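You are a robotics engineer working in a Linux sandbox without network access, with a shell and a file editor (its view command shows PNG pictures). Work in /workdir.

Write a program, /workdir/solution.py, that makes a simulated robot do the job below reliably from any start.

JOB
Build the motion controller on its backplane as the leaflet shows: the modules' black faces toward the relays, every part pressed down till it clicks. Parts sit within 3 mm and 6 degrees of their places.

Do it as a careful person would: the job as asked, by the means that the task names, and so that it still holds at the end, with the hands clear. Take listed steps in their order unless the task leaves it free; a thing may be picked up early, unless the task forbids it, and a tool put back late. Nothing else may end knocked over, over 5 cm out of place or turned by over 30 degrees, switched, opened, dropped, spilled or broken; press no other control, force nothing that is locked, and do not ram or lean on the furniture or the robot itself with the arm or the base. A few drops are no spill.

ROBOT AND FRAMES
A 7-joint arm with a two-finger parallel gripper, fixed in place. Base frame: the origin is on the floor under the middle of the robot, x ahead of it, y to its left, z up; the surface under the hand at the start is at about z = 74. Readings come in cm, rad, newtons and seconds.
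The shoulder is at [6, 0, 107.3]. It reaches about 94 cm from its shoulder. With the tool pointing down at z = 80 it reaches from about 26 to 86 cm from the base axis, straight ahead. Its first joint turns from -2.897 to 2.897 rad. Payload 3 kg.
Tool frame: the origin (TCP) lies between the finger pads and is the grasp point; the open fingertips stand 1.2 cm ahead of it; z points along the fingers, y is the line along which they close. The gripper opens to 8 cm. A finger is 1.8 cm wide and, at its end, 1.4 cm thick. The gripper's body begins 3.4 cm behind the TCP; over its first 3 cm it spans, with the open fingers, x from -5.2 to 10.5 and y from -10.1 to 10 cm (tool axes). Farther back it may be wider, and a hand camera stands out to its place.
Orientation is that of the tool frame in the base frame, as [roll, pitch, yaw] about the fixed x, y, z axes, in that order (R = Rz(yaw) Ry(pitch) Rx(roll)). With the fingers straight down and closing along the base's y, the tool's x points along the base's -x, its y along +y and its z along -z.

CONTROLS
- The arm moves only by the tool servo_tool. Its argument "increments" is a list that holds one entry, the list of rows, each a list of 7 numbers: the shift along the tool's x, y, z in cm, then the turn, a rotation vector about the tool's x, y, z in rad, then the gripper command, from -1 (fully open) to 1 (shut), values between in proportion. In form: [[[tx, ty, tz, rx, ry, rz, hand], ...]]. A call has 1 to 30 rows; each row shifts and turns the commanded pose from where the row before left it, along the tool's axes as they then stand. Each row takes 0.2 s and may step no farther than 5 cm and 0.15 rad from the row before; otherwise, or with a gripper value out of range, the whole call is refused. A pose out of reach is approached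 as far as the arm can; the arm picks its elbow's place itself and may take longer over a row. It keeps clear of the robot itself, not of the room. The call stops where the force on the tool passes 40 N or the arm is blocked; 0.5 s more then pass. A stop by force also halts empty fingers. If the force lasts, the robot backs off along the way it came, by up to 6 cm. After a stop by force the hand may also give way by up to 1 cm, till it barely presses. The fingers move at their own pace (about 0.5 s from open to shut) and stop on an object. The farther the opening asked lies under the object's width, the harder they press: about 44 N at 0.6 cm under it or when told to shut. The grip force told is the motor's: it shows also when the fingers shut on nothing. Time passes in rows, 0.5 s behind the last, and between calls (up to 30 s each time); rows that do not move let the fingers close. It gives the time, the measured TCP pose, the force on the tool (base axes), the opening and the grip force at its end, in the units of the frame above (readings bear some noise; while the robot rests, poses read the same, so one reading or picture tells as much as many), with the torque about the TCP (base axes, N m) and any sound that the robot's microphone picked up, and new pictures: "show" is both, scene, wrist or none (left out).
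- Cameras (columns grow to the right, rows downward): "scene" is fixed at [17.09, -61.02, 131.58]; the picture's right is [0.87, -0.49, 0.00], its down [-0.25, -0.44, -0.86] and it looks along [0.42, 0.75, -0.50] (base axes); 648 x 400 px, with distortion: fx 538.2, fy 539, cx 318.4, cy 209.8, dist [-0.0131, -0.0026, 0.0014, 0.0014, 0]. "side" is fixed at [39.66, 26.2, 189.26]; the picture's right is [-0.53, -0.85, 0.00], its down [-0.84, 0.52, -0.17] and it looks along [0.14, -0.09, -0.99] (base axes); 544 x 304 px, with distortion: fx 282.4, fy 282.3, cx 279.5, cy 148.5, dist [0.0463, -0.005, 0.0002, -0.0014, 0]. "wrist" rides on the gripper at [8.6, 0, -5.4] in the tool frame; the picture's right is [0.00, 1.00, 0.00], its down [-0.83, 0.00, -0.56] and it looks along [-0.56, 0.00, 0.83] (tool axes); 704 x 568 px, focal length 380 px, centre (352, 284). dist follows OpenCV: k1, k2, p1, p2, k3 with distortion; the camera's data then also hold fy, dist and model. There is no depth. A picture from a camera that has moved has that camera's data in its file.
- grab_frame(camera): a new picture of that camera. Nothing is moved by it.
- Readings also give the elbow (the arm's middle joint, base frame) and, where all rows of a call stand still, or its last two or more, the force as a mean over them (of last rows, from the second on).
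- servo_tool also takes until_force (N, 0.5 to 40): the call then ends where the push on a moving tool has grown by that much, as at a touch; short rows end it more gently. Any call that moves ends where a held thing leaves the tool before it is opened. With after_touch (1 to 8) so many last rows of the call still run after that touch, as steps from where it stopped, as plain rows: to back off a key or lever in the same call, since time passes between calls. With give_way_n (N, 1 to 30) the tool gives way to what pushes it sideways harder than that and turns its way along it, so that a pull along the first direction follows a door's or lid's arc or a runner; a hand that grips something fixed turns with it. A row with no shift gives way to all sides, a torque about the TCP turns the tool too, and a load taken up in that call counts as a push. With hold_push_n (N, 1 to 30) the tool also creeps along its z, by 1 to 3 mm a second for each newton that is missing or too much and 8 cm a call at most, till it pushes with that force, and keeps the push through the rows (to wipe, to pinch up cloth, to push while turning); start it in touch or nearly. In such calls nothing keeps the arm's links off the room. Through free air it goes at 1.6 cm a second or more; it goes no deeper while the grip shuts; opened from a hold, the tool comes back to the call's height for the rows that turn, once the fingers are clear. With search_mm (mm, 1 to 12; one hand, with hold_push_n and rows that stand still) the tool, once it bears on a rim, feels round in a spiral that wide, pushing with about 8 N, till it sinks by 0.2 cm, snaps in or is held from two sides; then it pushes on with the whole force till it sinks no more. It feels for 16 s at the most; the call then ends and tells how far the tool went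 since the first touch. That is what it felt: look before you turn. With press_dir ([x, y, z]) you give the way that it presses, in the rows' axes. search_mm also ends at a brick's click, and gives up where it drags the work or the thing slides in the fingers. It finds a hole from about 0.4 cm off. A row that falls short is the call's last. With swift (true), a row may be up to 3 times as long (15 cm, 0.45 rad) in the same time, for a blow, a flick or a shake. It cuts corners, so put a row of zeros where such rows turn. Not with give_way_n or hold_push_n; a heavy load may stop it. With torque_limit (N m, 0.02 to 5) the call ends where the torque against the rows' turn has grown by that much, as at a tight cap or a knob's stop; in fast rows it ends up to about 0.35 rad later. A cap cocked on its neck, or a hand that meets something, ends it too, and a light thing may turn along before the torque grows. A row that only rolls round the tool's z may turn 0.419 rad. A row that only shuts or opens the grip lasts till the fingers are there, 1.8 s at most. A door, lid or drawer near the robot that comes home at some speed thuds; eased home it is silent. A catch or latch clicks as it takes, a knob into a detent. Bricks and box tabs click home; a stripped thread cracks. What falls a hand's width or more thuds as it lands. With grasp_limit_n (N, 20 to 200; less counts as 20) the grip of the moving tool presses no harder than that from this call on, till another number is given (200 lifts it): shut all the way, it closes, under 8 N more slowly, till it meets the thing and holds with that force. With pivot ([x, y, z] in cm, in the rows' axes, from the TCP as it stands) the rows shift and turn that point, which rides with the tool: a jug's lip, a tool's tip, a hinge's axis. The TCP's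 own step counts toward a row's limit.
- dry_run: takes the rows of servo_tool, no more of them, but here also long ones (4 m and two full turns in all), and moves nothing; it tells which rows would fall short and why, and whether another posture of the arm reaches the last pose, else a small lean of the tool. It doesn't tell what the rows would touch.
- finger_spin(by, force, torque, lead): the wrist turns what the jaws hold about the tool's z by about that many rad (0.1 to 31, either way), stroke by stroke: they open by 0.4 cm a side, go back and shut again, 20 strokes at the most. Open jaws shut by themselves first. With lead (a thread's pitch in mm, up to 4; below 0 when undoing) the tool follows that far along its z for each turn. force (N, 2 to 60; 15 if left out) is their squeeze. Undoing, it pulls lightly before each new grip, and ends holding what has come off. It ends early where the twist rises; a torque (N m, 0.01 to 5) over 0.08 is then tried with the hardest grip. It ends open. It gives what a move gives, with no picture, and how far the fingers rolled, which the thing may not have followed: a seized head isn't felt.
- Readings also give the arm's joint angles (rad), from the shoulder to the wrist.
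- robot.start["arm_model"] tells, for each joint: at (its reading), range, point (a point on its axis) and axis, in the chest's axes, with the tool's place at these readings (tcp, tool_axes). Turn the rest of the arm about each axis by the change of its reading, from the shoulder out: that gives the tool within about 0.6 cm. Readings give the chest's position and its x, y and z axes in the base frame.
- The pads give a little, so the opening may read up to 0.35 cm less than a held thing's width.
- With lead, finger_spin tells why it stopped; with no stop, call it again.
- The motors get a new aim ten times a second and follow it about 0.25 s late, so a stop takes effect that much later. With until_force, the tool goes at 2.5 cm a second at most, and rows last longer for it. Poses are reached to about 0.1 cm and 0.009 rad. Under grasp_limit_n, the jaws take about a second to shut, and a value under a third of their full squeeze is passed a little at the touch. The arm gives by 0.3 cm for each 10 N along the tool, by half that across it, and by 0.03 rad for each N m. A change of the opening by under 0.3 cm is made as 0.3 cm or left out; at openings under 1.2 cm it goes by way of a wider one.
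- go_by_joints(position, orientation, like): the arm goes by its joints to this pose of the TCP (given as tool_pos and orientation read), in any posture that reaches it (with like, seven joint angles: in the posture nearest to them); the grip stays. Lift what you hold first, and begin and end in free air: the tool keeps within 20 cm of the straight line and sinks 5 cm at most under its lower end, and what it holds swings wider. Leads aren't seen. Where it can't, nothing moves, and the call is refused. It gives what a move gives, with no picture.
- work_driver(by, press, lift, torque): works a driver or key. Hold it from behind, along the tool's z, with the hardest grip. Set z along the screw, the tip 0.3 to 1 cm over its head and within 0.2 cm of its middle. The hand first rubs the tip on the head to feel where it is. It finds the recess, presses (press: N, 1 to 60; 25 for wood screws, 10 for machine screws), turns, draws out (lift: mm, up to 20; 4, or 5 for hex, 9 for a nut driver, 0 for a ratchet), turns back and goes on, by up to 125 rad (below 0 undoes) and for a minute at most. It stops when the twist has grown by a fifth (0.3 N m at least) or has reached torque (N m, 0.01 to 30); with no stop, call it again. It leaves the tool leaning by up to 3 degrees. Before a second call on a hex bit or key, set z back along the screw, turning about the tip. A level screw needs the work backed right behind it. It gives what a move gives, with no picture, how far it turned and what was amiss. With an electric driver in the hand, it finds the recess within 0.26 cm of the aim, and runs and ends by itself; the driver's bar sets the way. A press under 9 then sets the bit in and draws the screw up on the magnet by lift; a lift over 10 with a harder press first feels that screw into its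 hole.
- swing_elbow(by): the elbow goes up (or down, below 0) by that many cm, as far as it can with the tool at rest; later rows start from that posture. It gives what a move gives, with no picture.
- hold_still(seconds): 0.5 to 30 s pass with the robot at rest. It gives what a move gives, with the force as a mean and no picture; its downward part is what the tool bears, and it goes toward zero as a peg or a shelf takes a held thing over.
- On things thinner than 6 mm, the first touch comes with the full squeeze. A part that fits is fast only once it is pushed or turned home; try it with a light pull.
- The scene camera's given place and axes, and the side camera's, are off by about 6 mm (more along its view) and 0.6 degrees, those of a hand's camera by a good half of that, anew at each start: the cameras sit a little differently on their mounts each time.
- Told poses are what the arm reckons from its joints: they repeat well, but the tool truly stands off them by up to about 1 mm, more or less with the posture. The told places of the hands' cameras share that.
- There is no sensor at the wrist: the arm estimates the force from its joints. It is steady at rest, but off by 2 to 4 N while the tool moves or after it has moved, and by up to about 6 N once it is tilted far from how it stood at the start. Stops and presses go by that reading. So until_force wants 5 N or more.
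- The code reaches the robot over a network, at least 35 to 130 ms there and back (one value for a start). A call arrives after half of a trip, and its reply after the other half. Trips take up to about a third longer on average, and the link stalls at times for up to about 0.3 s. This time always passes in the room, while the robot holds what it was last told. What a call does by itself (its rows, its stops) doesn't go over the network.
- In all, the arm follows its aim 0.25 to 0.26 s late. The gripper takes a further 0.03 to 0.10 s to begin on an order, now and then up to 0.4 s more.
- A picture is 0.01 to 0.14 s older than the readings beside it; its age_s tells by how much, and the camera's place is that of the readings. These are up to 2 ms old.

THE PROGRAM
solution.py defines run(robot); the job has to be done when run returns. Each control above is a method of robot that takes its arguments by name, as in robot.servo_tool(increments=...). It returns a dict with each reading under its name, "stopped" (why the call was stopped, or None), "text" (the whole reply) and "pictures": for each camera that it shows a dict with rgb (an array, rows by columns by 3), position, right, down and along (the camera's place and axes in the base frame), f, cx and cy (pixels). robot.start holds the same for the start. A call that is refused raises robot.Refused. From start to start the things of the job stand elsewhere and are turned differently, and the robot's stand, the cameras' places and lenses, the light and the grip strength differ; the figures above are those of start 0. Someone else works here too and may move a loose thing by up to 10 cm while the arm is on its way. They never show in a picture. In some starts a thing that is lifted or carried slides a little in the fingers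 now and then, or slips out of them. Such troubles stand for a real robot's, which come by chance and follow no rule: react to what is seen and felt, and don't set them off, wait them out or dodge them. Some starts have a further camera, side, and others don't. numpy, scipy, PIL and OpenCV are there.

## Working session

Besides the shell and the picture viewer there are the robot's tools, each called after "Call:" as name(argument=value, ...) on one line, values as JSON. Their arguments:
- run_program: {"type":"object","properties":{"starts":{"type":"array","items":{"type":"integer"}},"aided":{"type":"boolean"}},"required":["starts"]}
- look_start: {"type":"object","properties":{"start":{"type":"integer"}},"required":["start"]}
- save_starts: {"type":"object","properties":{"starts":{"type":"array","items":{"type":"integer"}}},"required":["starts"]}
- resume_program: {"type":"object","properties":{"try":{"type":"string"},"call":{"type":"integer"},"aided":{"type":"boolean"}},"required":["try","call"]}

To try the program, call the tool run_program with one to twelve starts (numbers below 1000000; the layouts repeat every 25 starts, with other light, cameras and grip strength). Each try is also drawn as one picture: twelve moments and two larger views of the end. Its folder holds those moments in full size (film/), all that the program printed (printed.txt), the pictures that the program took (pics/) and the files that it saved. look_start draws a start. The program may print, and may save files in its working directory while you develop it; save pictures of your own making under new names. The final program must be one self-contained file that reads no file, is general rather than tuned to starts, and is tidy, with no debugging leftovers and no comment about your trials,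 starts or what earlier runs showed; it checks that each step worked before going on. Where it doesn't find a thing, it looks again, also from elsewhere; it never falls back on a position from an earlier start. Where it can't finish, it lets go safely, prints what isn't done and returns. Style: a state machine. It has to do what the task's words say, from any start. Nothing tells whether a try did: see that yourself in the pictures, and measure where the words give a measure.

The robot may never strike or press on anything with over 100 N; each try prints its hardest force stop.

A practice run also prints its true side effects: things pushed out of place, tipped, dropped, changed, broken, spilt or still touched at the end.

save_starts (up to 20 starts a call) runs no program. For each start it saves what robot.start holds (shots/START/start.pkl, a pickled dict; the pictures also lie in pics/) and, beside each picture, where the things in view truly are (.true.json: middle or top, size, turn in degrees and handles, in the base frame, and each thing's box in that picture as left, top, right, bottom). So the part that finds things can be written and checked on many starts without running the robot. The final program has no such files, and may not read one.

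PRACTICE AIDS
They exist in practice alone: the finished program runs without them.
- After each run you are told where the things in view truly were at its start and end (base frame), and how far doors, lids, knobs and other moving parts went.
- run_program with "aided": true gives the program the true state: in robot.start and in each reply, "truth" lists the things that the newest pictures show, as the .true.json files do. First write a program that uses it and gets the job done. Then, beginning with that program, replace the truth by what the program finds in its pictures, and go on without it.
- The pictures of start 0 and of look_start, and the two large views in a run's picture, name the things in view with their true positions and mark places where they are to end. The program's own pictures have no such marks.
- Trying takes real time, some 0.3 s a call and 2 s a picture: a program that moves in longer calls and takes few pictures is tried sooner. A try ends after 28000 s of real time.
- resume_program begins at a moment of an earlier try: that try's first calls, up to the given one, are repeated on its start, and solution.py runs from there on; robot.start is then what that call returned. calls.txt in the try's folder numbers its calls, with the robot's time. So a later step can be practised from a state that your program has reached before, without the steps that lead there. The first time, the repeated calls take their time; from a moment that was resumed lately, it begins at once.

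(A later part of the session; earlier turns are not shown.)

```bash
cd /workdir; cat > lg.sh <<'E'
#!/bin/bash
# condensed log: lg.sh run [from] [to]
grep -v "^    pic\|^\.\|^$\|CHOOSE -> APPROACH\|APPROACH -> GRASP\|GRASP -> SET_DOWN\|GRASP -> INSERT\|SET_DOWN -> CHOOSE\|VERIFY -> CHOOSE\|INSERT -> VERIFY\|(array" runs/$1*/printed.txt | grep -v "until_force': \(9\|10\)} .* w [0-9.]*   $" | sed "s/{'until_force': \([0-9]*\)}/u\1/; s/{'hold_push_n': 30, 'search_mm': \([0-9]*\)}/search\1/; s/stopped in row \([0-9]*\): the force on the tool changed.*/STOP\1/; s/stopped in row [0-9]*: it sank and bears.*/sank/; s/  */ /g; s/terminal block/term/" | sed -n "${2:-1},${3:-400}p" | cut -c1-170
E
chmod +x lg.sh; ./lg.sh 009 1 135
```

```text
['stopped', 'text', 'taken', 'truth', 'pictures']
[0] t=3 c=2 FIND_PLATE -> SURVEY (1.9s)
[0] t=48 c=23 SURVEY -> CHOOSE (8.9s)
plate [ 60.5 -22.92 74. ] mount [ 8.36 -0.1 -5.39] leaflet [ 1. 22.5]
 MOVE supply module turn [43.86 -4.45 75.9 ] [1. 0. 0.] tilt 47 skew 0 open 7.8 merit 1.11 -> [56.44 15.07 74. ]
 c34 u5 [56.68, 14.72, 78.05] F [1.7, 0.4, 1.9] w 5.37 STOP16
 MOVE supply module SEAT [56.44 15.07 77.35] [0. 0. 1.] tilt 0 skew 0 open 7.8 merit 1.83 -> [ 63.68 -13.12 74.8 ]
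 c45 u7 [63.63, -13.11, 82.27] F [0.1, 1.1, -1.8] w 5.37 
 grip change True share 0.92 [ 0.03 0. -0.03] -0.2 deg ('true-est', array([-0.03, -0.11, 0.05]), 0)
 c50 u7 [63.73, -13.15, 81.04] F [0.9, 0.1, -3.4] w 5.37 STOP8
 c51 search3 [63.66, -13.16, 79.91] F [-0.2, 1.1, -0.2] w 5.41 snap [-0.03, -0.01, -0.16] sank
 MOVE processor module shift [78.52 6.08 76.2 ] [1. 0. 0.] tilt 0 skew 0 open 7.8 merit 0.99 -> [61.87 21.24 76.2 ]
 c63 u5 [64.57, 19.09, 76.43] F [1.9, 0.8, -1.3] w 5.37 STOP16
 MOVE processor module turn [64.44 19.09 76.2 ] [1. 0. 0.] tilt 47 skew 0 open 7.8 merit 1.10 -> [64.44 19.09 74. ]
 c74 u5 [64.15, 18.46, 78.13] F [-1.5, -2.0, 0.4] w 5.37 STOP15
 MOVE processor module SEAT [64.44 19.09 77.35] [0. 0. 1.] tilt 0 skew 0 open 7.8 merit 1.83 -> [ 63.69 -18.22 74.8 ]
 c82 u7 [63.74, -18.19, 82.26] F [1.5, 0.9, -3.6] w 5.37 
 grip change True share 0.90 [-0.04 0. 0.04] -0.1 deg ('true-est', array([-0.03, -0.05, 0.03]), 0)
 c87 u7 [63.72, -18.26, 80.15] F [0.4, -0.3, -0.4] w 5.37 
 c88 search3 [63.7, -18.26, 80.03] F [1.0, -0.1, -1.5] w 5.41 snap [-0.02, -0.01, -0.13] sank
 MOVE input module shift [79.52 18.03 75.2 ] [1. 0. 0.] tilt 0 skew 0 open 7.8 merit 0.99 -> [63.85 15.79 75.2 ]
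 c99 {} [66.03, 19.14, 79.54] F [0.7, -0.4, -1.9] w 0.0 stopped in row 9: the held thing left the tool; the commanded pose is now the measured one
[2] t=213 c=99 SET_DOWN -> RECOVER (0.0s)
[2] t=215 c=101 RECOVER -> CHOOSE (0.0s)
[2] t=215 c=101 CHOOSE -> SEARCH (0.0s)
[2] t=218 c=103 SEARCH -> CHOOSE (0.3s)
 MOVE input module shift [70.3 19.3 75.2] [1. 0. 0.] tilt -0 skew 0 open 7.8 merit 0.99 -> [63.85 15.79 75.2 ]
 c112 u5 [64.56, 19.28, 75.51] F [-0.3, -0.7, -0.9] w 5.37 STOP15
 MOVE input module turn [64.44 19.09 75.2 ] [1. 0. 0.] tilt 49 skew 0 open 7.8 merit 1.09 -> [64.44 19.09 74. ]
 c122 u5 [64.11, 18.59, 77.74] F [0.1, -1.1, 0.4] w 5.37 STOP16
 MOVE input module SEAT [64.44 19.09 77.35] [0. 0. 1.] tilt 0 skew 0 open 7.8 merit 1.83 -> [ 63.7 -22.62 74.8 ]
 c131 u7 [63.73, -22.67, 82.27] F [1.0, -2.1, -1.7] w 5.37 
 grip change True share 0.97 [ 0. 0. -0.01] -0.0 deg ('true-est', array([-0.03, -0.02, -0.03]), 1)
 c135 u7 [63.71, -22.59, 80.14] F [0.9, -0.4, 1.2] w 5.37 
 c136 search3 [63.7, -22.66, 79.98] F [0.2, -1.1, -1.8] w 5.37 snap [-0.03, -0.03, -0.13] sank
 MOVE output module turn [ 44.56 -39.57 75.2 ] [1. 0. 0.] tilt 43 skew 0 open 6.4 merit 1.04 -> [ 44.52 -40.94 74. ]
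 c146 u5 [44.42, -41.58, 78.7] F [0.3, 0.6, 2.3] w 5.37 STOP16
 MOVE output module SEAT [ 44.52 -40.94 77.35] [0. 0. 1.] tilt 0 skew 0 open 7.8 merit 1.83 -> [ 63.7 -26.02 74.8 ]
 c157 u7 [63.76, -26.02, 82.34] F [1.2, -0.1, -3.7] w 5.37 
 grip change True share 0.72 [-1.38 0. 0.44] 12.2 deg ('true-est', array([0.04, 0.91, 0.4 ]), 0)
[3] t=332 c=158 INSERT -> RECOVER (0.6s)
[3] t=334 c=159 RECOVER -> SET_DOWN (0.1s)
 c161 u5 [44.37, -41.54, 79.33] F [1.7, -1.3, -2.0] w 5.37 STOP17
 MOVE output module SEAT [ 44.53 -42.94 77.35] [0. 0. 1.] tilt 0 skew 0 open 7.8 merit 1.83 -> [ 63.7 -26.02 74.8 ]
 c171 u7 [63.68, -26.06, 82.34] F [0.6, 0.3, -1.8] w 5.34 
 grip change True share 0.69 [-0.2 -0. 0.07] -0.2 deg ('true-est', array([0.02, 0.07, 0.07]), 0)
 c176 u7 [63.71, -25.91, 81.17] F [-1.9, -1.2, 0.8] w 5.34 STOP9
 c177 search3 [63.73, -25.92, 80.03] F [0.5, 1.2, 0.4] w 5.34 snap [0.0, -0.01, -1.13] sank
 MOVE safety module shift [ 55.81 -41.72 75.2 ] [-1. -0. -0.] tilt -0 skew 0 open 7.8 merit 0.99 -> [ 43.94 -37.65 75.2 ]
 c189 u5 [44.58, -41.08, 75.5] F [1.3, -3.0, -2.9] w 5.37 STOP15
 MOVE safety module turn [ 44.52 -40.94 75.2 ] [-1. -0. -0.] tilt 49 skew 0 open 7.8 merit 1.09 -> [ 44.52 -40.94 74. ]
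 c200 u5 [44.02, -40.97, 77.8] F [-1.3, -3.1, -1.1] w 5.37 STOP16
 MOVE safety module SEAT [ 44.52 -40.94 77.35] [0. 0. 1.] tilt 0 skew 0 open 7.8 merit 1.83 -> [ 63.71 -29.42 74.8 ]
[4] t=417 c=203 APPROACH -> CHOOSE (0.4s)
 MOVE safety module SEAT [ 44.58 -40.95 77.35] [0. 0. 1.] tilt -0 skew 0 open 7.8 merit 1.83 -> [ 63.71 -29.42 74.8 ]
 c212 u7 [63.73, -29.4, 82.4] F [1.5, -1.4, -2.0] w 5.37 
 grip change True share 0.82 [-0.03 0. -0.02] -0.2 deg ('true-est', array([-0.03, -0.13, 0.03]), 1)
 c217 u7 [63.77, -29.41, 80.09] F [-0.5, -1.1, 0.9] w 5.37 
 c218 search3 [63.71, -29.47, 79.93] F [-1.5, 0.4, -1.3] w 5.37 snap [-0.05, -0.04, -0.16] sank
 MOVE axis module shift [ 65.01 -44.88 75.5 ] [1. 0. 0.] tilt 0 skew 0 open 7.8 merit 0.99 -> [ 45.95 -48.24 75.5 ]
 c230 u5 [46.56, -45.15, 75.75] F [-0.5, -0.3, 1.3] w 5.37 STOP16
 MOVE axis module turn [ 46.53 -44.94 75.5 ] [1. 0. 0.] tilt 51 skew 0 open 7.8 merit 1.12 -> [ 46.53 -44.94 74. ]
 c241 u5 [46.44, -45.17, 78.05] F [0.6, -0.5, 1.2] w 5.37 STOP15
 MOVE axis module SEAT [ 46.53 -44.94 77.35] [0. 0. 1.] tilt 0 skew 0 open 7.8 merit 1.83 -> [ 63.71 -33.12 74.8 ]
 c252 u7 [63.72, -33.07, 82.28] F [0.9, 0.8, -2.6] w 5.37 
 grip change True share 0.70 [0.05 0. 1.03] 2.9 deg ('true-est', array([-0.01, -0.17, 1. ]), 0)
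 c257 u7 [63.72, -33.0, 81.15] F [1.5, 0.8, -0.7] w 5.37 STOP13
 c258 search3 [63.73, -33.14, 80.02] F [-0.6, 1.1, 0.1] w 5.37 snap [0.0, -0.13, -1.16] sank
 MOVE blue term shift [49.15 7.43 74.7 ] [1. 0. 0.] tilt 0 skew 0 open 5.8 merit 0.73 -> [57.12 13.9 74.7 ]
 c269 u5 [56.2, 15.31, 75.43] F [0.1, -0.1, -1.3] w 3.3 STOP14
 MOVE blue term turn [56.44 15.07 74.7 ] [1. 0. 0.] tilt 51 skew 0 open 5.8 merit 0.54 -> [56.44 15.07 74. ]
 c277 u5 [56.92, 14.14, 76.56] F [1.1, 0.7, 2.1] w 3.3 STOP15
 MOVE blue term SEAT [56.44 15.07 75.35] [0. 0. 1.] tilt 0 skew 0 open 5.8 merit 1.44 -> [ 63.68 -13.12 80.6 ]
[6] t=575 c=280 APPROACH -> CHOOSE (0.2s)
 MOVE blue term SEAT [56.5 14.93 75.35] [0. 0. 1.] tilt 0 skew 0 open 5.8 merit 1.44 -> [ 63.68 -13.12 80.6 ]
 c291 u7 [63.68, -13.16, 85.35] F [1.6, -1.3, -1.5] w 3.3 
 grip change True share 0.89 [0.38 0. 0.65] 0.7 deg ('true-est', array([ 0.03, -0.44, 0.69]), 0)
[6] t=604 c=292 INSERT -> RECOVER (0.4s)
[6] t=605 c=293 RECOVER -> SET_DOWN (0.1s)
 c295 u5 [64.57, -3.17, 76.83] F [0.6, -1.9, -0.4] w 3.3 STOP17
 MOVE blue term SEAT [64.47 -2.91 75.35] [0. 0. 1.] tilt 0 skew 0 open 5.8 merit 1.44 -> [ 63.68 -13.12 80.6 ]
 c305 u7 [63.72, -13.13, 85.33] F [0.4, -0.3, -1.8] w 3.3 
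 grip change True share 0.84 [-0.15 0. 0.04] 3.8 deg ('true-est', array([-0.01, -0.12, 0.11]), 0)
 c310 u7 [63.7, -12.91, 84.13] F [0.3, 1.7, -1.5] w 3.3 STOP7
 c311 search3 [63.68, -12.9, 83.44] F [0.6, 0.6, -0.4] w 3.3 snap [0.01, 0.0, -0.61] sank
 MOVE memory block turn [ 41.5 -19.94 75. ] [0. 1. 0.] tilt 51 skew 0 open 3.9 merit 0.78 -> [ 46.5 -26.94 74. ]
[7] t=642 c=316 APPROACH -> CHOOSE (0.2s)
[7] t=642 c=316 CHOOSE -> SEARCH (0.0s)
[7] t=648 c=318 SEARCH -> CHOOSE (0.3s)
 MOVE memory block SEAT [ 41.59 -20.03 75.4 ] [0. 0. 1.] tilt 0 skew 0 open 4.4 merit 1.44 -> [ 63.69 -18.22 80.5 ]
[7] t=653 c=320 APPROACH -> CHOOSE (0.3s)
 MOVE memory block turn [ 41.76 -20.33 74.75] [1. 0. 0.] tilt 51 skew 0 open 4.4 merit 0.60 -> [ 44.51 -28.94 74. ]
 c330 u5 [44.02, -29.89, 76.39] F [0.1, -1.1, 1.7] w 1.9 STOP16
 MOVE memory block SEAT [ 44.51 -28.94 75.4 ] [0. 0. 1.] tilt 0 skew 0 open 4.4 merit 1.44 -> [ 63.69 -18.22 80.5 ]
 c338 u7 [63.73, -18.18, 85.44] F [0.3, 0.3, -0.3] w 1.9 
 grip change True share 0.80 [ 0.43 0. -0.34] -1.2 deg ('true-est', array([-0.03, -0.32, -0.33]), 1)
 c343 u7 [63.7, -18.55, 84.34] F [-0.6, 1.0, -1.4] w 1.9 STOP5
 c344 search3 [63.7, -18.39, 83.54] F [0.5, -0.2, -2.2] w 1.9 snap [0.02, 0.14, -0.8] sank
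 MOVE white term shift [75.22 -6.26 74.7 ] [1. 0. 0.] tilt 0 skew 0 open 5.8 merit 0.73 -> [61.48 12.21 74.7 ]
 c355 u5 [60.16, 13.31, 75.85] F [1.8, -0.3, 1.0] w 3.3 STOP14
 c356 u8 [60.17, 13.3, 75.85] F [1.5, -0.9, 1.4] w 3.3 STOP3
 MOVE white term turn [60.44 13.08 74.7 ] [1. 0. 0.] tilt 51 skew 0 open 5.8 merit 0.54 -> [60.44 17.08 74. ]
 c366 u5 [61.45, 16.74, 76.48] F [2.0, 1.3, 1.3] w 3.3 STOP15
 MOVE white term SEAT [60.44 17.08 75.35] [0. 0. 1.] tilt 0 skew 0 open 5.8 merit 1.44 -> [ 63.7 -22.62 80.6 ]
 c376 u7 [63.72, -22.66, 85.37] F [0.1, -3.5, -0.6] w 3.3 
 grip change True share 0.82 [-0.06 0. 0.07] 2.8 deg ('true-est', array([-0.02, -0.15, -0. ]), 0)
 c381 u7 [63.67, -22.49, 83.67] F [0.6, -1.8, 0.3] w 3.3 STOP11
 c382 search3 [63.67, -22.52, 83.56] F [1.4, 0.4, -0.2] w 3.3 snap [-0.02, -0.03, -0.11] sank
 MOVE red term shift [ 74.81 -44.64 74.7 ] [1. 0. 0.] tilt -15 skew 0 open 5.8 merit 0.58 -> [ 43.86 -48.11 74.7 ]
 c394 u5 [44.79, -46.63, 75.64] F [-0.3, 0.1, 0.1] w 3.3 STOP14
 MOVE red term turn [ 44.53 -46.94 74.7 ] [1. 0. 0.] tilt 51 skew 0 open 5.8 merit 0.54 -> [ 44.53 -46.94 74. ]
 c404 u5 [43.99, -47.88, 76.53] F [-1.6, -2.0, -0.2] w 3.3 STOP15
 MOVE red term SEAT [ 44.53 -46.94 75.35] [0. 0. 1.] tilt 0 skew 0 open 5.8 merit 1.44 -> [ 63.7 -26.02 80.6 ]
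 c414 u7 [63.73, -26.05, 85.35] F [0.3, -1.1, 0.3] w 3.3 
 grip change True share 0.93 [-0.65 -0. 1.59] -6.4 deg ('true-est', array([-0.03, 0.87, 1.63]), 0)
[9] t=847 c=415 INSERT -> RECOVER (0.4s)
[9] t=848 c=416 RECOVER -> SET_DOWN (0.1s)
 c418 u5 [52.45, -42.54, 77.55] F [0.1, -0.2, -0.1] w 3.3 
 MOVE red term SEAT [ 52.53 -42.93 75.35] [0. 0. 1.] tilt 0 skew 0 open 5.8 merit 1.44 -> [ 63.7 -26.02 80.6 ]
[9] t=859 c=421 APPROACH -> CHOOSE (0.2s)
 MOVE red term shift [ 52.05 -40.17 74.7 ] [1. 0. 0.] tilt 0 skew 0 open 4.4 merit 0.73 -> [ 48.77 -48.27 74.7 ]
 c430 u5 [48.51, -46.5, 75.54] F [-0.7, -1.6, 0.4] w 3.3 STOP15
 MOVE red term turn [ 48.53 -46.94 74.7 ] [1. 0. 0.] tilt 51 skew 0 open 5.8 merit 0.54 -> [ 46.53 -46.94 74. ]
 c440 u5 [46.66, -47.95, 76.52] F [2.2, 1.2, 1.8] w 3.3 STOP16
 MOVE red term SEAT [ 46.53 -46.94 75.35] [0. 0. 1.] tilt 0 skew 0 open 5.8 merit 1.44 -> [ 63.7 -26.02 80.6 ]
 c450 u7 [63.73, -26.0, 85.41] F [1.1, -2.5, -0.4] w 3.3 
 grip change True share 0.82 [-0.19 -0. 0.11] 3.5 deg ('true-est', array([-0.03, -0.11, 0.09]), 0)
 c455 u7 [63.66, -25.8, 83.66] F [1.2, -2.2, 0.1] w 3.3 STOP10
 c456 search3 [63.65, -25.85, 83.5] F [2.1, -0.2, -0.1] w 3.3 snap [-0.05, -0.04, -0.1] sank
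 MOVE yellow term shift [ 71.02 -28.93 74.7 ] [1. 0. 0.] tilt -15 skew 0 open 2.8 merit 0.39 -> [71.12 13.93 74.7 ]
 c464 u9 [71.11, -29.34, 76.41] F [0.0, -0.7, 1.2] w 2.82 STOP11
[10] t=943 c=464 GRASP -> RECOVER (0.0s)
[10] t=951 c=467 RECOVER -> CHOOSE (0.3s)
 MOVE yellow term shift [ 71.03 -29.16 74.7 ] [1. 0. 0.] tilt -15 skew 0 open 2.8 merit 0.39 -> [71.12 13.93 74.7 ]
 c471 u9 [71.19, -29.62, 76.44] F [2.0, 0.9, 1.9] w 2.82 STOP10
```

```bash
cd /workdir && ls && wc -l src/*.py
```

```text
ba.pkl
ba.py
build.py
col.py
core.py
exp1.py
exp2.py
exp3.py
exp4.py
he.py
lg.sh
lib0.py
meas.py
pics
plates.pkl
rl.py
runs
shots
solution.py
src
start0
t_find.py
t_lab.py
t_plate.py
view
vw.py
  259 src/a_model.py
  239 src/b_arm.py
  447 src/c_vision.py
  471 src/d_plan.py
   66 src/dev.py
  304 src/e_machine.py
    1 src/stop.py
 1787 total
```

```bash
cd /workdir && cat src/a_model.py src/b_arm.py
```

```text
"""Builds the motion controller on its backplane, in the order of the leaflet.

The parts lie on their sides.  Each one is found with the hand camera, moved to a free
spot if it cannot be taken where it lies, picked up with a leaning hand and stood upright,
taken again from above, and pressed into its seat till it clicks.  A state machine chooses
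every step from what was last seen and felt.

Lengths are in cm, angles in rad; a pose is a 4 x 4 matrix.
"""
import enum
import functools
import itertools
import math

import cv2
import numpy as np
from scipy.spatial.transform import Rotation

# ---------------------------------------------------------------------------- geometry

X, Y, Z = np.eye(3)
DEG = math.pi / 180
CORNERS = np.array(list(itertools.product((-1.0, 1.0), repeat=3)))


def pose(rot=None, at=(0, 0, 0)):
    out = np.eye(4)
    if rot is not None:
        out[:3, :3] = rot
    out[:3, 3] = at
    return out


def spin(vector):
    return cv2.Rodrigues(np.asarray(vector, float))[0]


def spin_of(rot):
    return Rotation.from_matrix(rot).as_rotvec()


def turned(axis, angle):
    return pose(spin(axis * angle))


def shifted(vector):
    return pose(at=vector)


def inverse(frame):
    return np.linalg.inv(frame)


def moved(frame, points):
    return np.asarray(points, float) @ frame[:3, :3].T + frame[:3, 3]


def wrap(angle, middle=0.0):
    return (angle - middle + math.pi) % (2 * math.pi) - math.pi + middle


def apart(a, b):
    """Distance and angle between two poses."""
    return (float(np.linalg.norm(a[:3, 3] - b[:3, 3])),
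            float(np.linalg.norm(spin_of(a[:3, :3].T @ b[:3, :3]))))


def downward(yaw, tilt=0.0):
    """A tool that points down; a positive tilt raises its camera side."""
    return spin(Z * yaw) @ np.diag([-1.0, 1.0, -1.0]) @ spin(Y * tilt)


class Boxes:
    """A set of oriented boxes."""

    def __init__(self, middle=(), half=(), rot=None):
        self.middle = np.array(middle, float).reshape(-1, 3)
        self.half = np.array(half, float).reshape(-1, 3)
        self.rot = np.tile(np.eye(3), (len(self.half), 1, 1)) if rot is None else np.array(rot)

    @staticmethod
    def spanning(*spans):
        """Boxes along the axes, each given as (x0, x1, y0, y1, z0, z1)."""
        spans = np.array(spans, float).reshape(-1, 3, 2)
        return Boxes(spans.mean(2), np.abs(spans[..., 1] - spans[..., 0]) / 2)

    def __add__(self, other):
        return Boxes(np.vstack([self.middle, other.middle]), np.vstack([self.half, other.half]),
                     np.vstack([self.rot, other.rot]))

    def __len__(self):
        return len(self.half)

    def at(self, frame):
        return Boxes(moved(frame, self.middle), self.half, frame[:3, :3] @ self.rot)

    def grown(self, by):
        return Boxes(self.middle, self.half + by, self.rot)

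    def corners(self):
        return self.middle[:, None] + (CORNERS * self.half[:, None]) @ self.rot.transpose(0, 2, 1)

    def local(self, points):
        """Points in the frame of each box: [box, point, 3]."""
        return (points[None] - self.middle[:, None]) @ self.rot

    def distances(self, points):
        """Distance of each point from each box: [box, point]."""
        outside = np.maximum(np.abs(self.local(points)) - self.half[:, None], 0)
        return np.sqrt((outside * outside).sum(2))

    def hide(self, points, eye):
        """Which points lie behind a box, as seen from the eye."""
        if not len(self):
            return np.zeros(len(points), bool)
        start = self.local(points)
        way = self.local(eye[None]) - start + 1e-9
        a, b = (-self.half[:, None] - start) / way, (self.half[:, None] - start) / way
        enter, leave = np.minimum(a, b).max(2), np.maximum(a, b).min(2)
        return ((leave > np.maximum(enter, 0)) & (enter < 1)).any(0)


def block(x, y, z0, z1, at=(0.0, 0.0)):
    """The span of a box, x wide and y deep, that stands on z0."""
    return (at[0] - x / 2, at[0] + x / 2, at[1] - y / 2, at[1] + y / 2, z0, z1)


class Edges:
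    """Points along straight edges, with the direction of the edge at each."""

    def __init__(self, lines, spacing):
        points, ways = [], []
        for a, b in np.array(lines, float):
            length = np.linalg.norm(b - a)
            count = int(np.clip(length / spacing, 2, 24))
            end = min(0.15 / length, 0.3)
            points.append(a + np.linspace(end, 1 - end, count)[:, None] * (b - a))
            ways.append(np.tile((b - a) / length, (count, 1)))
        self.points, self.ways = np.vstack(points), np.vstack(ways)


def outline(x, y, z, at=(0.0, 0.0)):
    ring = [(at[0] + i * x / 2, at[1] + j * y / 2, z) for i, j in ((-1, -1), (1, -1), (1, 1), (-1, 1))]
    return list(zip(ring, ring[1:] + ring[:1]))


def box_lines(boxes):
    return [(c[i], c[i ^ bit]) for c in boxes.corners() for i in range(8) for bit in (1, 2, 4)
            if not i & bit]


def patch(xs, ys, zs):
    return np.array(list(itertools.product(*map(np.atleast_1d, (xs, ys, zs)))), float)


# ---------------------------------------------------------------------------- the kit

TABLE, BLACK, GREY, WHITE, BLUE, RED, YELLOW, GREEN, ORANGE, PURPLE, UNSEEN = range(11)


class Shape:
    """A kind of part, standing upright on its origin as it does on the backplane.

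    pieces: (span, colour), stacked along z; the last one is the body, which is gripped.
    marks:  (dark points, plain points beside them, face normal) that tell its sides apart.
    plug:   how deep it enters its seat.
    across: the axis along which the fingers close when they put it in.
    """

    def __init__(self, name, pieces, plug, across, marks=(), keyed=False):
        self.name, self.plug, self.across, self.marks, self.keyed = name, plug, across, marks, keyed
        self.boxes = Boxes.spanning(*[span for span, _ in pieces])
        self.colours = [colour for _, colour in pieces]
        self.colour = self.colours[-1]
        self.corners = self.boxes.corners()
        self.size = np.ptp(self.corners.reshape(-1, 3), axis=0)
        self.middle = Z * self.size[2] / 2
        self.body_middle, self.body_size = self.boxes.middle[-1], 2 * self.boxes.half[-1]
        self.hull = Boxes(self.middle, self.size / 2)
        self.edges = Edges(box_lines(self.boxes), max(self.size) / 14)

    def resting(self, up, yaw, xy, floor):
        """The pose in which its axis `up` points up and its middle is over xy."""
        rot = spin(Z * yaw) @ (spin(np.cross(up, Z) * math.pi / 2) if abs(up[2]) < 0.5
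                               else np.diag([1.0, up[2], up[2]]))
        height = floor + np.abs(up) @ self.size / 2
        return pose(rot, np.array([xy[0], xy[1], height]) - rot @ self.middle)


def module(name, width, colour):
    vents, across = np.array([3.4, 3.8, 4.2, 4.6]), np.linspace(-1.2, 1.2, 7)
    along = np.linspace(-0.7, 0.7, 5)
    marks = [(patch(s * width / 2, across, vents), patch(s * width / 2, across, vents - 0.2), s * X)
             for s in (-1, 1)]
    marks.append((patch(along, -2.7, [2.5, 5.2]), patch(along, -2.7, [1.6, 1.9]), -Y))
    marks.append((patch(along, -2.18, 6.7), patch(along, 2.18, 6.7), Z))
    return Shape(name + " module", [(block(width, 5.4, 0, 6.7), colour)], 1.3, 1, marks, keyed=True)


def terminal_block(name, colour):
    holes = np.arange(-1.25, 1.3, 0.5)
    marks = [(patch(s * 0.7, holes, [1.82, 1.96]), patch(s * 0.7, holes, [1.3, 1.45]), s * X)
             for s in (-1, 1)]
    return Shape(name + " terminal block", [(block(1.0, 2.8, 0, 0.9), colour),
                                            (block(1.4, 3.4, 0.9, 2.7), colour)], 0.9, 1, marks)


MEMORY = Shape("memory block", [(block(1.1, 1.6, 0, 1.0), GREY),
                                (block(1.5, 2.0, 1.0, 2.8), BLACK)], 1.0, 1)
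RELAY = Shape("relay", [(block(1.7, 0.12, 0, 0.7, (0, -0.74)), UNSEEN),
                        (block(1.7, 0.12, 0, 0.7, (0, 0.74)), UNSEEN),
                        (block(2.2, 2.8, 0.7, 1.1), BLACK),
                        (block(2.12, 2.72, 1.1, 4.1), ORANGE)], 0.7, 0)
FUSE = Shape("fuse carrier", [(block(1.0, 2.2, 0, 1.2), BLACK),
                              (block(1.4, 2.6, 1.2, 3.1), PURPLE)], 1.2, 0)

# The backplane's frame: origin on the table under its middle, x along the row of bays,
# y from the relays toward the modules.  A module's black face is its -y face.
BAYS = [("supply", "blue", BLUE, 3.8, -9.8), ("processor", None, GREY, 4.4, -4.7),
        ("input", "white", WHITE, 2.4, -0.3), ("output", "red", RED, 2.4, 3.1),
        ("safety", "yellow", YELLOW, 2.4, 6.5), ("axis", "green", GREEN, 3.0, 10.2)]
RELAY_X, FUSE_X = (-10.0, -5.4, -0.8), (5.2, 9.8)
BAY_Y, SOCKET_Y = 3.2, -4.8
PLATE_TOP, RAIL_TOP, BAY_FLOOR, BAY_RIM, RELAY_RIM, FUSE_RIM = 0.3, 0.7, 0.8, 2.1, 1.6, 2.0
MODULE_TOP = BAY_FLOOR + 6.7


def leaflet_steps():
    """The seats in the leaflet's order, each as (shape, pose on the backplane)."""
    rims = [(module(name, width, colour), x, BAY_Y, BAY_RIM) for name, _, colour, width, x in BAYS]
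    rims += [(terminal_block(word, colour) if word else MEMORY, x, BAY_Y, MODULE_TOP)
             for _, word, colour, _, x in BAYS]
    rims += [(RELAY, x, SOCKET_Y, RELAY_RIM) for x in RELAY_X]
    rims += [(FUSE, x, SOCKET_Y, FUSE_RIM) for x in FUSE_X]
    return [(shape, shifted([x, y, rim - shape.plug])) for shape, x, y, rim in rims]


PLATE_BOXES = Boxes.spanning(block(28.9, 16.5, 0, PLATE_TOP + 0.2),
                             block(26.2, 7.2, 0, BAY_RIM, (0, BAY_Y)),
                             block(26.2, 4.2, 0, FUSE_RIM, (0, SOCKET_Y)))
PLATE_RELIEF = Boxes.spanning(
    block(26.1, 7.1, 0, RAIL_TOP - 0.1, (0, BAY_Y)), block(26.1, 4.1, 0, RAIL_TOP - 0.1, (0, SOCKET_Y)),
    *[block(0.5, 6.4, 0, BAY_RIM, (x + s * (width / 2 + 0.27), BAY_Y))
      for *_, width, x in BAYS for s in (-1, 1)],
    *[block(25.3, 0.5, 0, BAY_RIM, (-0.3, BAY_Y + s * 2.97)) for s in (-1, 1)],
    *[block(2.9, 2.9, 0, RELAY_RIM - 0.1, (x, SOCKET_Y)) for x in RELAY_X],
    *[block(1.95, 2.95, 0, FUSE_RIM - 0.1, (x, SOCKET_Y)) for x in FUSE_X])
PLATE_EDGES = Edges(
    outline(28.9, 16.5, PLATE_TOP - 0.04)
    + outline(26.2, 4.2, RAIL_TOP - 0.02, (0, SOCKET_Y))
    + [line for *_, width, x in BAYS for line in outline(width - 1.16, 3.44, BAY_FLOOR - 0.01, (x, 3.21))]
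    + [line for *_, width, x in BAYS for line in outline(width + 0.18, 0.98, PLATE_TOP, (x, -1.19))]
    + [line for x in FUSE_X for line in outline(2.04, 3.04, FUSE_RIM, (x, SOCKET_Y + 0.01))], 0.45)
TABLE_SPAN = (-70.0, 70.0, -42.0, 52.0)
LEAFLET_WIDTH, LEAFLET_HEIGHT, LEAFLET_LEAN = 42.3, 30.2, 30 * DEG
LEAFLET_SHEET = Boxes.spanning(block(LEAFLET_WIDTH, 0.3, 0, LEAFLET_HEIGHT, (0, 0.15))).at(
    turned(X, -LEAFLET_LEAN))
LEAFLET_BOXES = LEAFLET_SHEET + Boxes.spanning(block(LEAFLET_WIDTH, 18.0, 0, 0.4, (0, 9.0)),
                                               block(LEAFLET_WIDTH, 10.0, 0, 13.0, (0, 13.0)))


# ---------------------------------------------------------------------------- the hand

FINGER_TIP, FULLY_OPEN, RELEASE_PLAY = 1.2, 8.0, 0.9
HAND_BODY = Boxes.spanning(
    (-2.2, 2.2, -10.1, 10.1, -5.0, -3.4), (-2.7, 2.7, -10.2, 10.2, -8.0, -4.8),
    (-3.2, 3.2, -10.2, 10.2, -11.0, -8.0), (-4.4, 4.4, -9.0, 10.3, -15.0, -10.8),
    (-5.25, -2.7, -1.6, 1.6, -8.2, -4.45), (2.8, 9.0, -0.6, 0.6, -10.0, -7.0)
) + Boxes([(9.3, 0, -6.6)], [(1.25, 1.4, 1.15)], [spin(Y * -0.597)])


def finger_boxes(opening):
    y = opening / 2
    return Boxes.spanning(*[span for s in (-1, 1) for span in (
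        (-0.9, 0.9, s * y, s * (y + 1.4), -0.8, FINGER_TIP),
        (-1.0, 1.0, s * (y + 0.7), s * (y + 2.0), -1.7, -0.8),
        (-1.05, 1.05, s * (y + 1.0), s * (y + 2.6), -3.4, -1.7))])


def hand_boxes(opening):
    return HAND_BODY + finger_boxes(opening)


def gaps(boxes, frames, obstacles, enough=4.0):
    """For each frame, the least gap between the boxes carried there and the obstacles."""
    out = np.full(len(frames), enough)
    if not len(obstacles) or not len(frames):
        return out
    middle = (frames[:, :3, :3] @ boxes.middle.T).transpose(0, 2, 1) + frames[:, None, :3, 3]
    reach = np.tile(np.linalg.norm(boxes.half, axis=1), len(frames))
    other, index = np.nonzero(obstacles.distances(middle.reshape(-1, 3)) < reach + enough)
    frame, own = np.divmod(index, len(boxes))
    back = obstacles.rot[other].transpose(0, 2, 1)
    rot = back @ frames[frame, :3, :3] @ boxes.rot[own]
    way = (back @ (middle[frame, own] - obstacles.middle[other])[..., None])[..., 0]
    a, b, size = obstacles.half[other], boxes.half[own], np.abs(rot)
    gap = np.maximum((np.abs(way) - a - (size @ b[..., None])[..., 0]).max(1),
                     (np.abs((way[:, None] @ rot)[:, 0]) - b - (a[:, None] @ size)[:, 0]).max(1))
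    for i, j in itertools.product(range(3), repeat=2):
        k, l, m, n = (i + 1) % 3, (i + 2) % 3, (j + 1) % 3, (j + 2) % 3
        span = (np.abs(way[:, l] * rot[:, k, j] - way[:, k] * rot[:, l, j])
                - a[:, k] * size[:, l, j] - a[:, l] * size[:, k, j]
                - b[:, m] * size[:, i, n] - b[:, n] * size[:, i, m])
        length = np.hypot(rot[:, k, j], rot[:, l, j])
        gap = np.maximum(gap, np.where(length > 0.05, span / np.maximum(length, 0.05), -np.inf))
    np.minimum.at(out, frame, gap)
    return out


def lowest(boxes, frames):
    """For each frame, the height of the lowest corner of the boxes carried there."""
    return (frames[..., 2, :3] @ boxes.corners().reshape(-1, 3).T).min(-1) + frames[..., 2, 3]


# ---------------------------------------------------------------------------- the arm

def tool_pose(reading):
    return pose(Rotation.from_euler("xyz", reading["orientation"]).as_matrix(), reading["tool_pos"])


class Kinematics:
    """Predicts the arm's posture, with the elbow up, for poses of the tool."""

    STRETCHED = 0.47
    LINK_RADII = np.array([5.5, 6.0, 5.0, 5.2, 5.0, 6.0, 6.0, 6.5])

    def __init__(self, start):
        model = start["arm_model"]
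        chest = pose(np.array(start["chest axes"]).T, start["chest position"])
        self.at = np.array(model["at"])
        self.low, self.high = np.array(model["range"]).T
        self.points = moved(chest, model["point"])
        axes = np.array(model["axis"]) @ chest[:3, :3].T
        self.axes = axes / np.linalg.norm(axes, axis=1)[:, None]
        self.tool = tool_pose(start)
        self.shoulder = self.points[0]
        self.roll_middle = (self.low[6] + self.high[6]) / 2

    def forward(self, joints):
        """Tool poses, and a point on each joint's axis with that axis."""
        frame = np.tile(np.eye(4), (len(joints), 1, 1))
        points, axes = [], []
        for point, axis, angle in zip(self.points, self.axes, (joints - self.at).T):
            points.append(frame[:, :3, :3] @ point + frame[:, :3, 3])
            axes.append(frame[:, :3, :3] @ axis)
            cross = np.cross(np.eye(3), axis)
            step = np.tile(np.eye(4), (len(joints), 1, 1))
            step[:, :3, :3] += (np.sin(angle)[:, None, None] * cross
                                + (1 - np.cos(angle))[:, None, None] * (cross @ cross))
            step[:, :3, 3] = point - step[:, :3, :3] @ point
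            frame = frame @ step
        return frame @ self.tool, np.stack(points, 1), np.stack(axes, 1)

    def solve(self, frames):
        """Joint angles for each frame, and how far they stay from their limits (< 0: no way)."""
        way = frames[:, :3, 3] - 21 * frames[:, :3, 2] - self.shoulder
        bearing = np.arctan2(way[:, 1], way[:, 0])
        joints = np.tile([0.0, 0.6, 0.0, 1.9, 0.0, 0.7, 0.0], (len(frames), 1))
        joints[:, 0] = bearing
        joints[:, 6] = bearing - np.arctan2(-frames[:, 1, 0] - frames[:, 0, 1],
                                            frames[:, 1, 1] - frames[:, 0, 0])
        free = [0, 1, 3, 4, 5, 6]
        for _ in range(24):
            tool, points, axes = self.forward(joints)
            error = np.hstack([frames[:, :3, 3] - tool[:, :3, 3],
                               20 * spin_of(frames[:, :3, :3] @ tool[:, :3, :3].transpose(0, 2, 1))])
            slope = np.concatenate([np.cross(axes, tool[:, None, :3, 3] - points), 20 * axes], 2)[:, free]
            step = np.linalg.solve(slope @ slope.transpose(0, 2, 1) + 0.3 * np.eye(6),
                                   slope @ error[..., None])[..., 0]
            joints[:, free] += step / np.maximum(np.abs(step).max(1, keepdims=True) / 0.4, 1)
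            joints[:, 3] = np.maximum(joints[:, 3], self.STRETCHED + 0.04)
            if np.abs(step).max() < 1e-3:
                break
        joints[:, 6] = wrap(joints[:, 6], self.roll_middle)
        room = np.minimum(joints - self.low, self.high - joints).min(1)
        room = np.minimum(room, joints[:, 3] - self.STRETCHED + 0.15)
        return joints, np.where(np.linalg.norm(error, axis=1) < 0.1, room, -1.0)

    def link_gaps(self, joints, obstacles, floor):
        """The least gap between the wrist and forearm, taken as balls, and their surroundings."""
        tool, points, axes = self.forward(joints)
        elbow, wrist, side = points[:, 3], points[:, 4], axes[:, 5]
        balls = [wrist, wrist + 7.5 * side]
        balls += [tool[:, :3, 3] - back * tool[:, :3, 2] for back in (16, 21, 25)]
        balls += [wrist + share * (elbow - wrist) + out * side
                  for share, out in ((0.2, 7), (0.4, 4), (0.6, 0))]
        balls = np.stack(balls, 1)
        near = obstacles.distances(balls.reshape(-1, 3)).min(0).reshape(balls.shape[:2])
        return (np.minimum(near, balls[..., 2] - floor) - self.LINK_RADII).min(1)

    def to_polar(self, frame, roll):
        """A tool pose as (radius, bearing, height, lean x, lean y, twist) about the first joint.

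        Of the twists that differ by whole turns, it gives the one that goes with that roll of
        the last joint, so that a straight line in these numbers keeps off the joint's stops.
        """
        way = frame[:3, 3] - self.shoulder
        bearing = math.atan2(way[1], way[0])
        rot = spin(Z * -bearing) @ frame[:3, :3]
        axis = np.cross(-Z, rot[:, 2])
        lean = axis / max(np.linalg.norm(axis), 1e-9) * math.acos(np.clip(-rot[2, 2], -1, 1))
        flat = spin(-lean) @ rot
        twist = wrap(math.atan2(-flat[0, 1], flat[1, 1]), -roll)
        return np.array([math.hypot(way[0], way[1]), bearing, frame[2, 3], lean[0], lean[1], twist])

    def from_polar(self, polar):
        radius, bearing, height, lean_x, lean_y, twist = polar
        around = spin(Z * bearing)
        return pose(around @ spin([lean_x, lean_y, 0]) @ downward(twist),
                    [*(self.shoulder + radius * around[:, 0])[:2], height])


def between(a, b, step, turn):
    """Poses on the straight way from a to b, without a."""
    distance, angle = apart(a, b)
    count = max(1, math.ceil(max(distance / step, angle / turn)))
    rotation = spin_of(a[:3, :3].T @ b[:3, :3])
    return [pose(a[:3, :3] @ spin(rotation * s), a[:3, 3] + s * (b[:3, 3] - a[:3, 3]))
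            for s in np.arange(1, count + 1) / count]


class Arm:
    """Sends poses to the robot and keeps its last reading."""

    MOST_ROWS = 30

    def __init__(self, robot):
        self.robot, self.reading = robot, robot.start
        self.grip = -1.0
        self.clicks = 0

    @property
    def pose(self):
        return tool_pose(self.reading)

    @property
    def joints(self):
        return np.array(self.reading["joint angles"])

    @property
    def width(self):
        return self.reading["width"]

    @property
    def opening(self):
        """The opening that the fingers are told to have."""
        return (1 - self.grip) * FULLY_OPEN / 2

    def note(self, reading):
        self.reading = reading
        heard = str(reading.get("heard", ""))
        self.clicks += "snap" in heard or "click" in heard
        return not reading["stopped"]

    def send(self, rows, **options):
        """Runs the rows; False if the robot stopped them."""
        rows = [[float(value) for value in row] + [self.grip] for row in rows]
        return self.note(self.robot.servo_tool(increments=[rows], show="none", **options))

    def follow(self, way, step=4.0, **options):
        """Moves through the poses; False if the robot stopped on the way or fell short."""
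        dense = [self.pose]
        for goal in way:
            dense += between(dense[-1], goal, step, 0.14)
        for first in range(1, len(dense), self.MOST_ROWS - 1):
            chunk = [self.pose] + between(self.pose, dense[first], 4.9, 0.148) + dense[first + 1:first + self.MOST_ROWS - 1]
            steps = [inverse(a) @ b for a, b in zip(chunk, chunk[1:])][:self.MOST_ROWS]
            if not self.send([[*s[:3, 3], *spin_of(s[:3, :3])] for s in steps], **options):
                return False
            distance, angle = apart(self.pose, chunk[-1])
            if distance > 1.5 or angle > 0.1:
                return False
        return True

    def creep(self, goal, force, step=0.5):
        """Moves slowly to the goal; False if something pushed back before."""
        return self.follow([goal], step, until_force=force)

    def settle_at(self, goal):
        """Takes out what is left of the error after a move."""
        for _ in range(2):
            distance, angle = apart(self.pose, goal)
            if distance < 0.04 and angle < 0.008:
                break
            self.follow([goal], 0.5)

    def want_opening(self, opening):
        self.grip = float(np.clip(1 - 2 * opening / FULLY_OPEN, -1, 1))

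    def open_to(self, opening):
        self.want_opening(opening)
        self.send([np.zeros(6)])

    def shut(self):
        self.open_to(0.0)

    def press(self, force, rows, **options):
        return self.send([np.zeros(6)] * rows, hold_push_n=force, **options)
```

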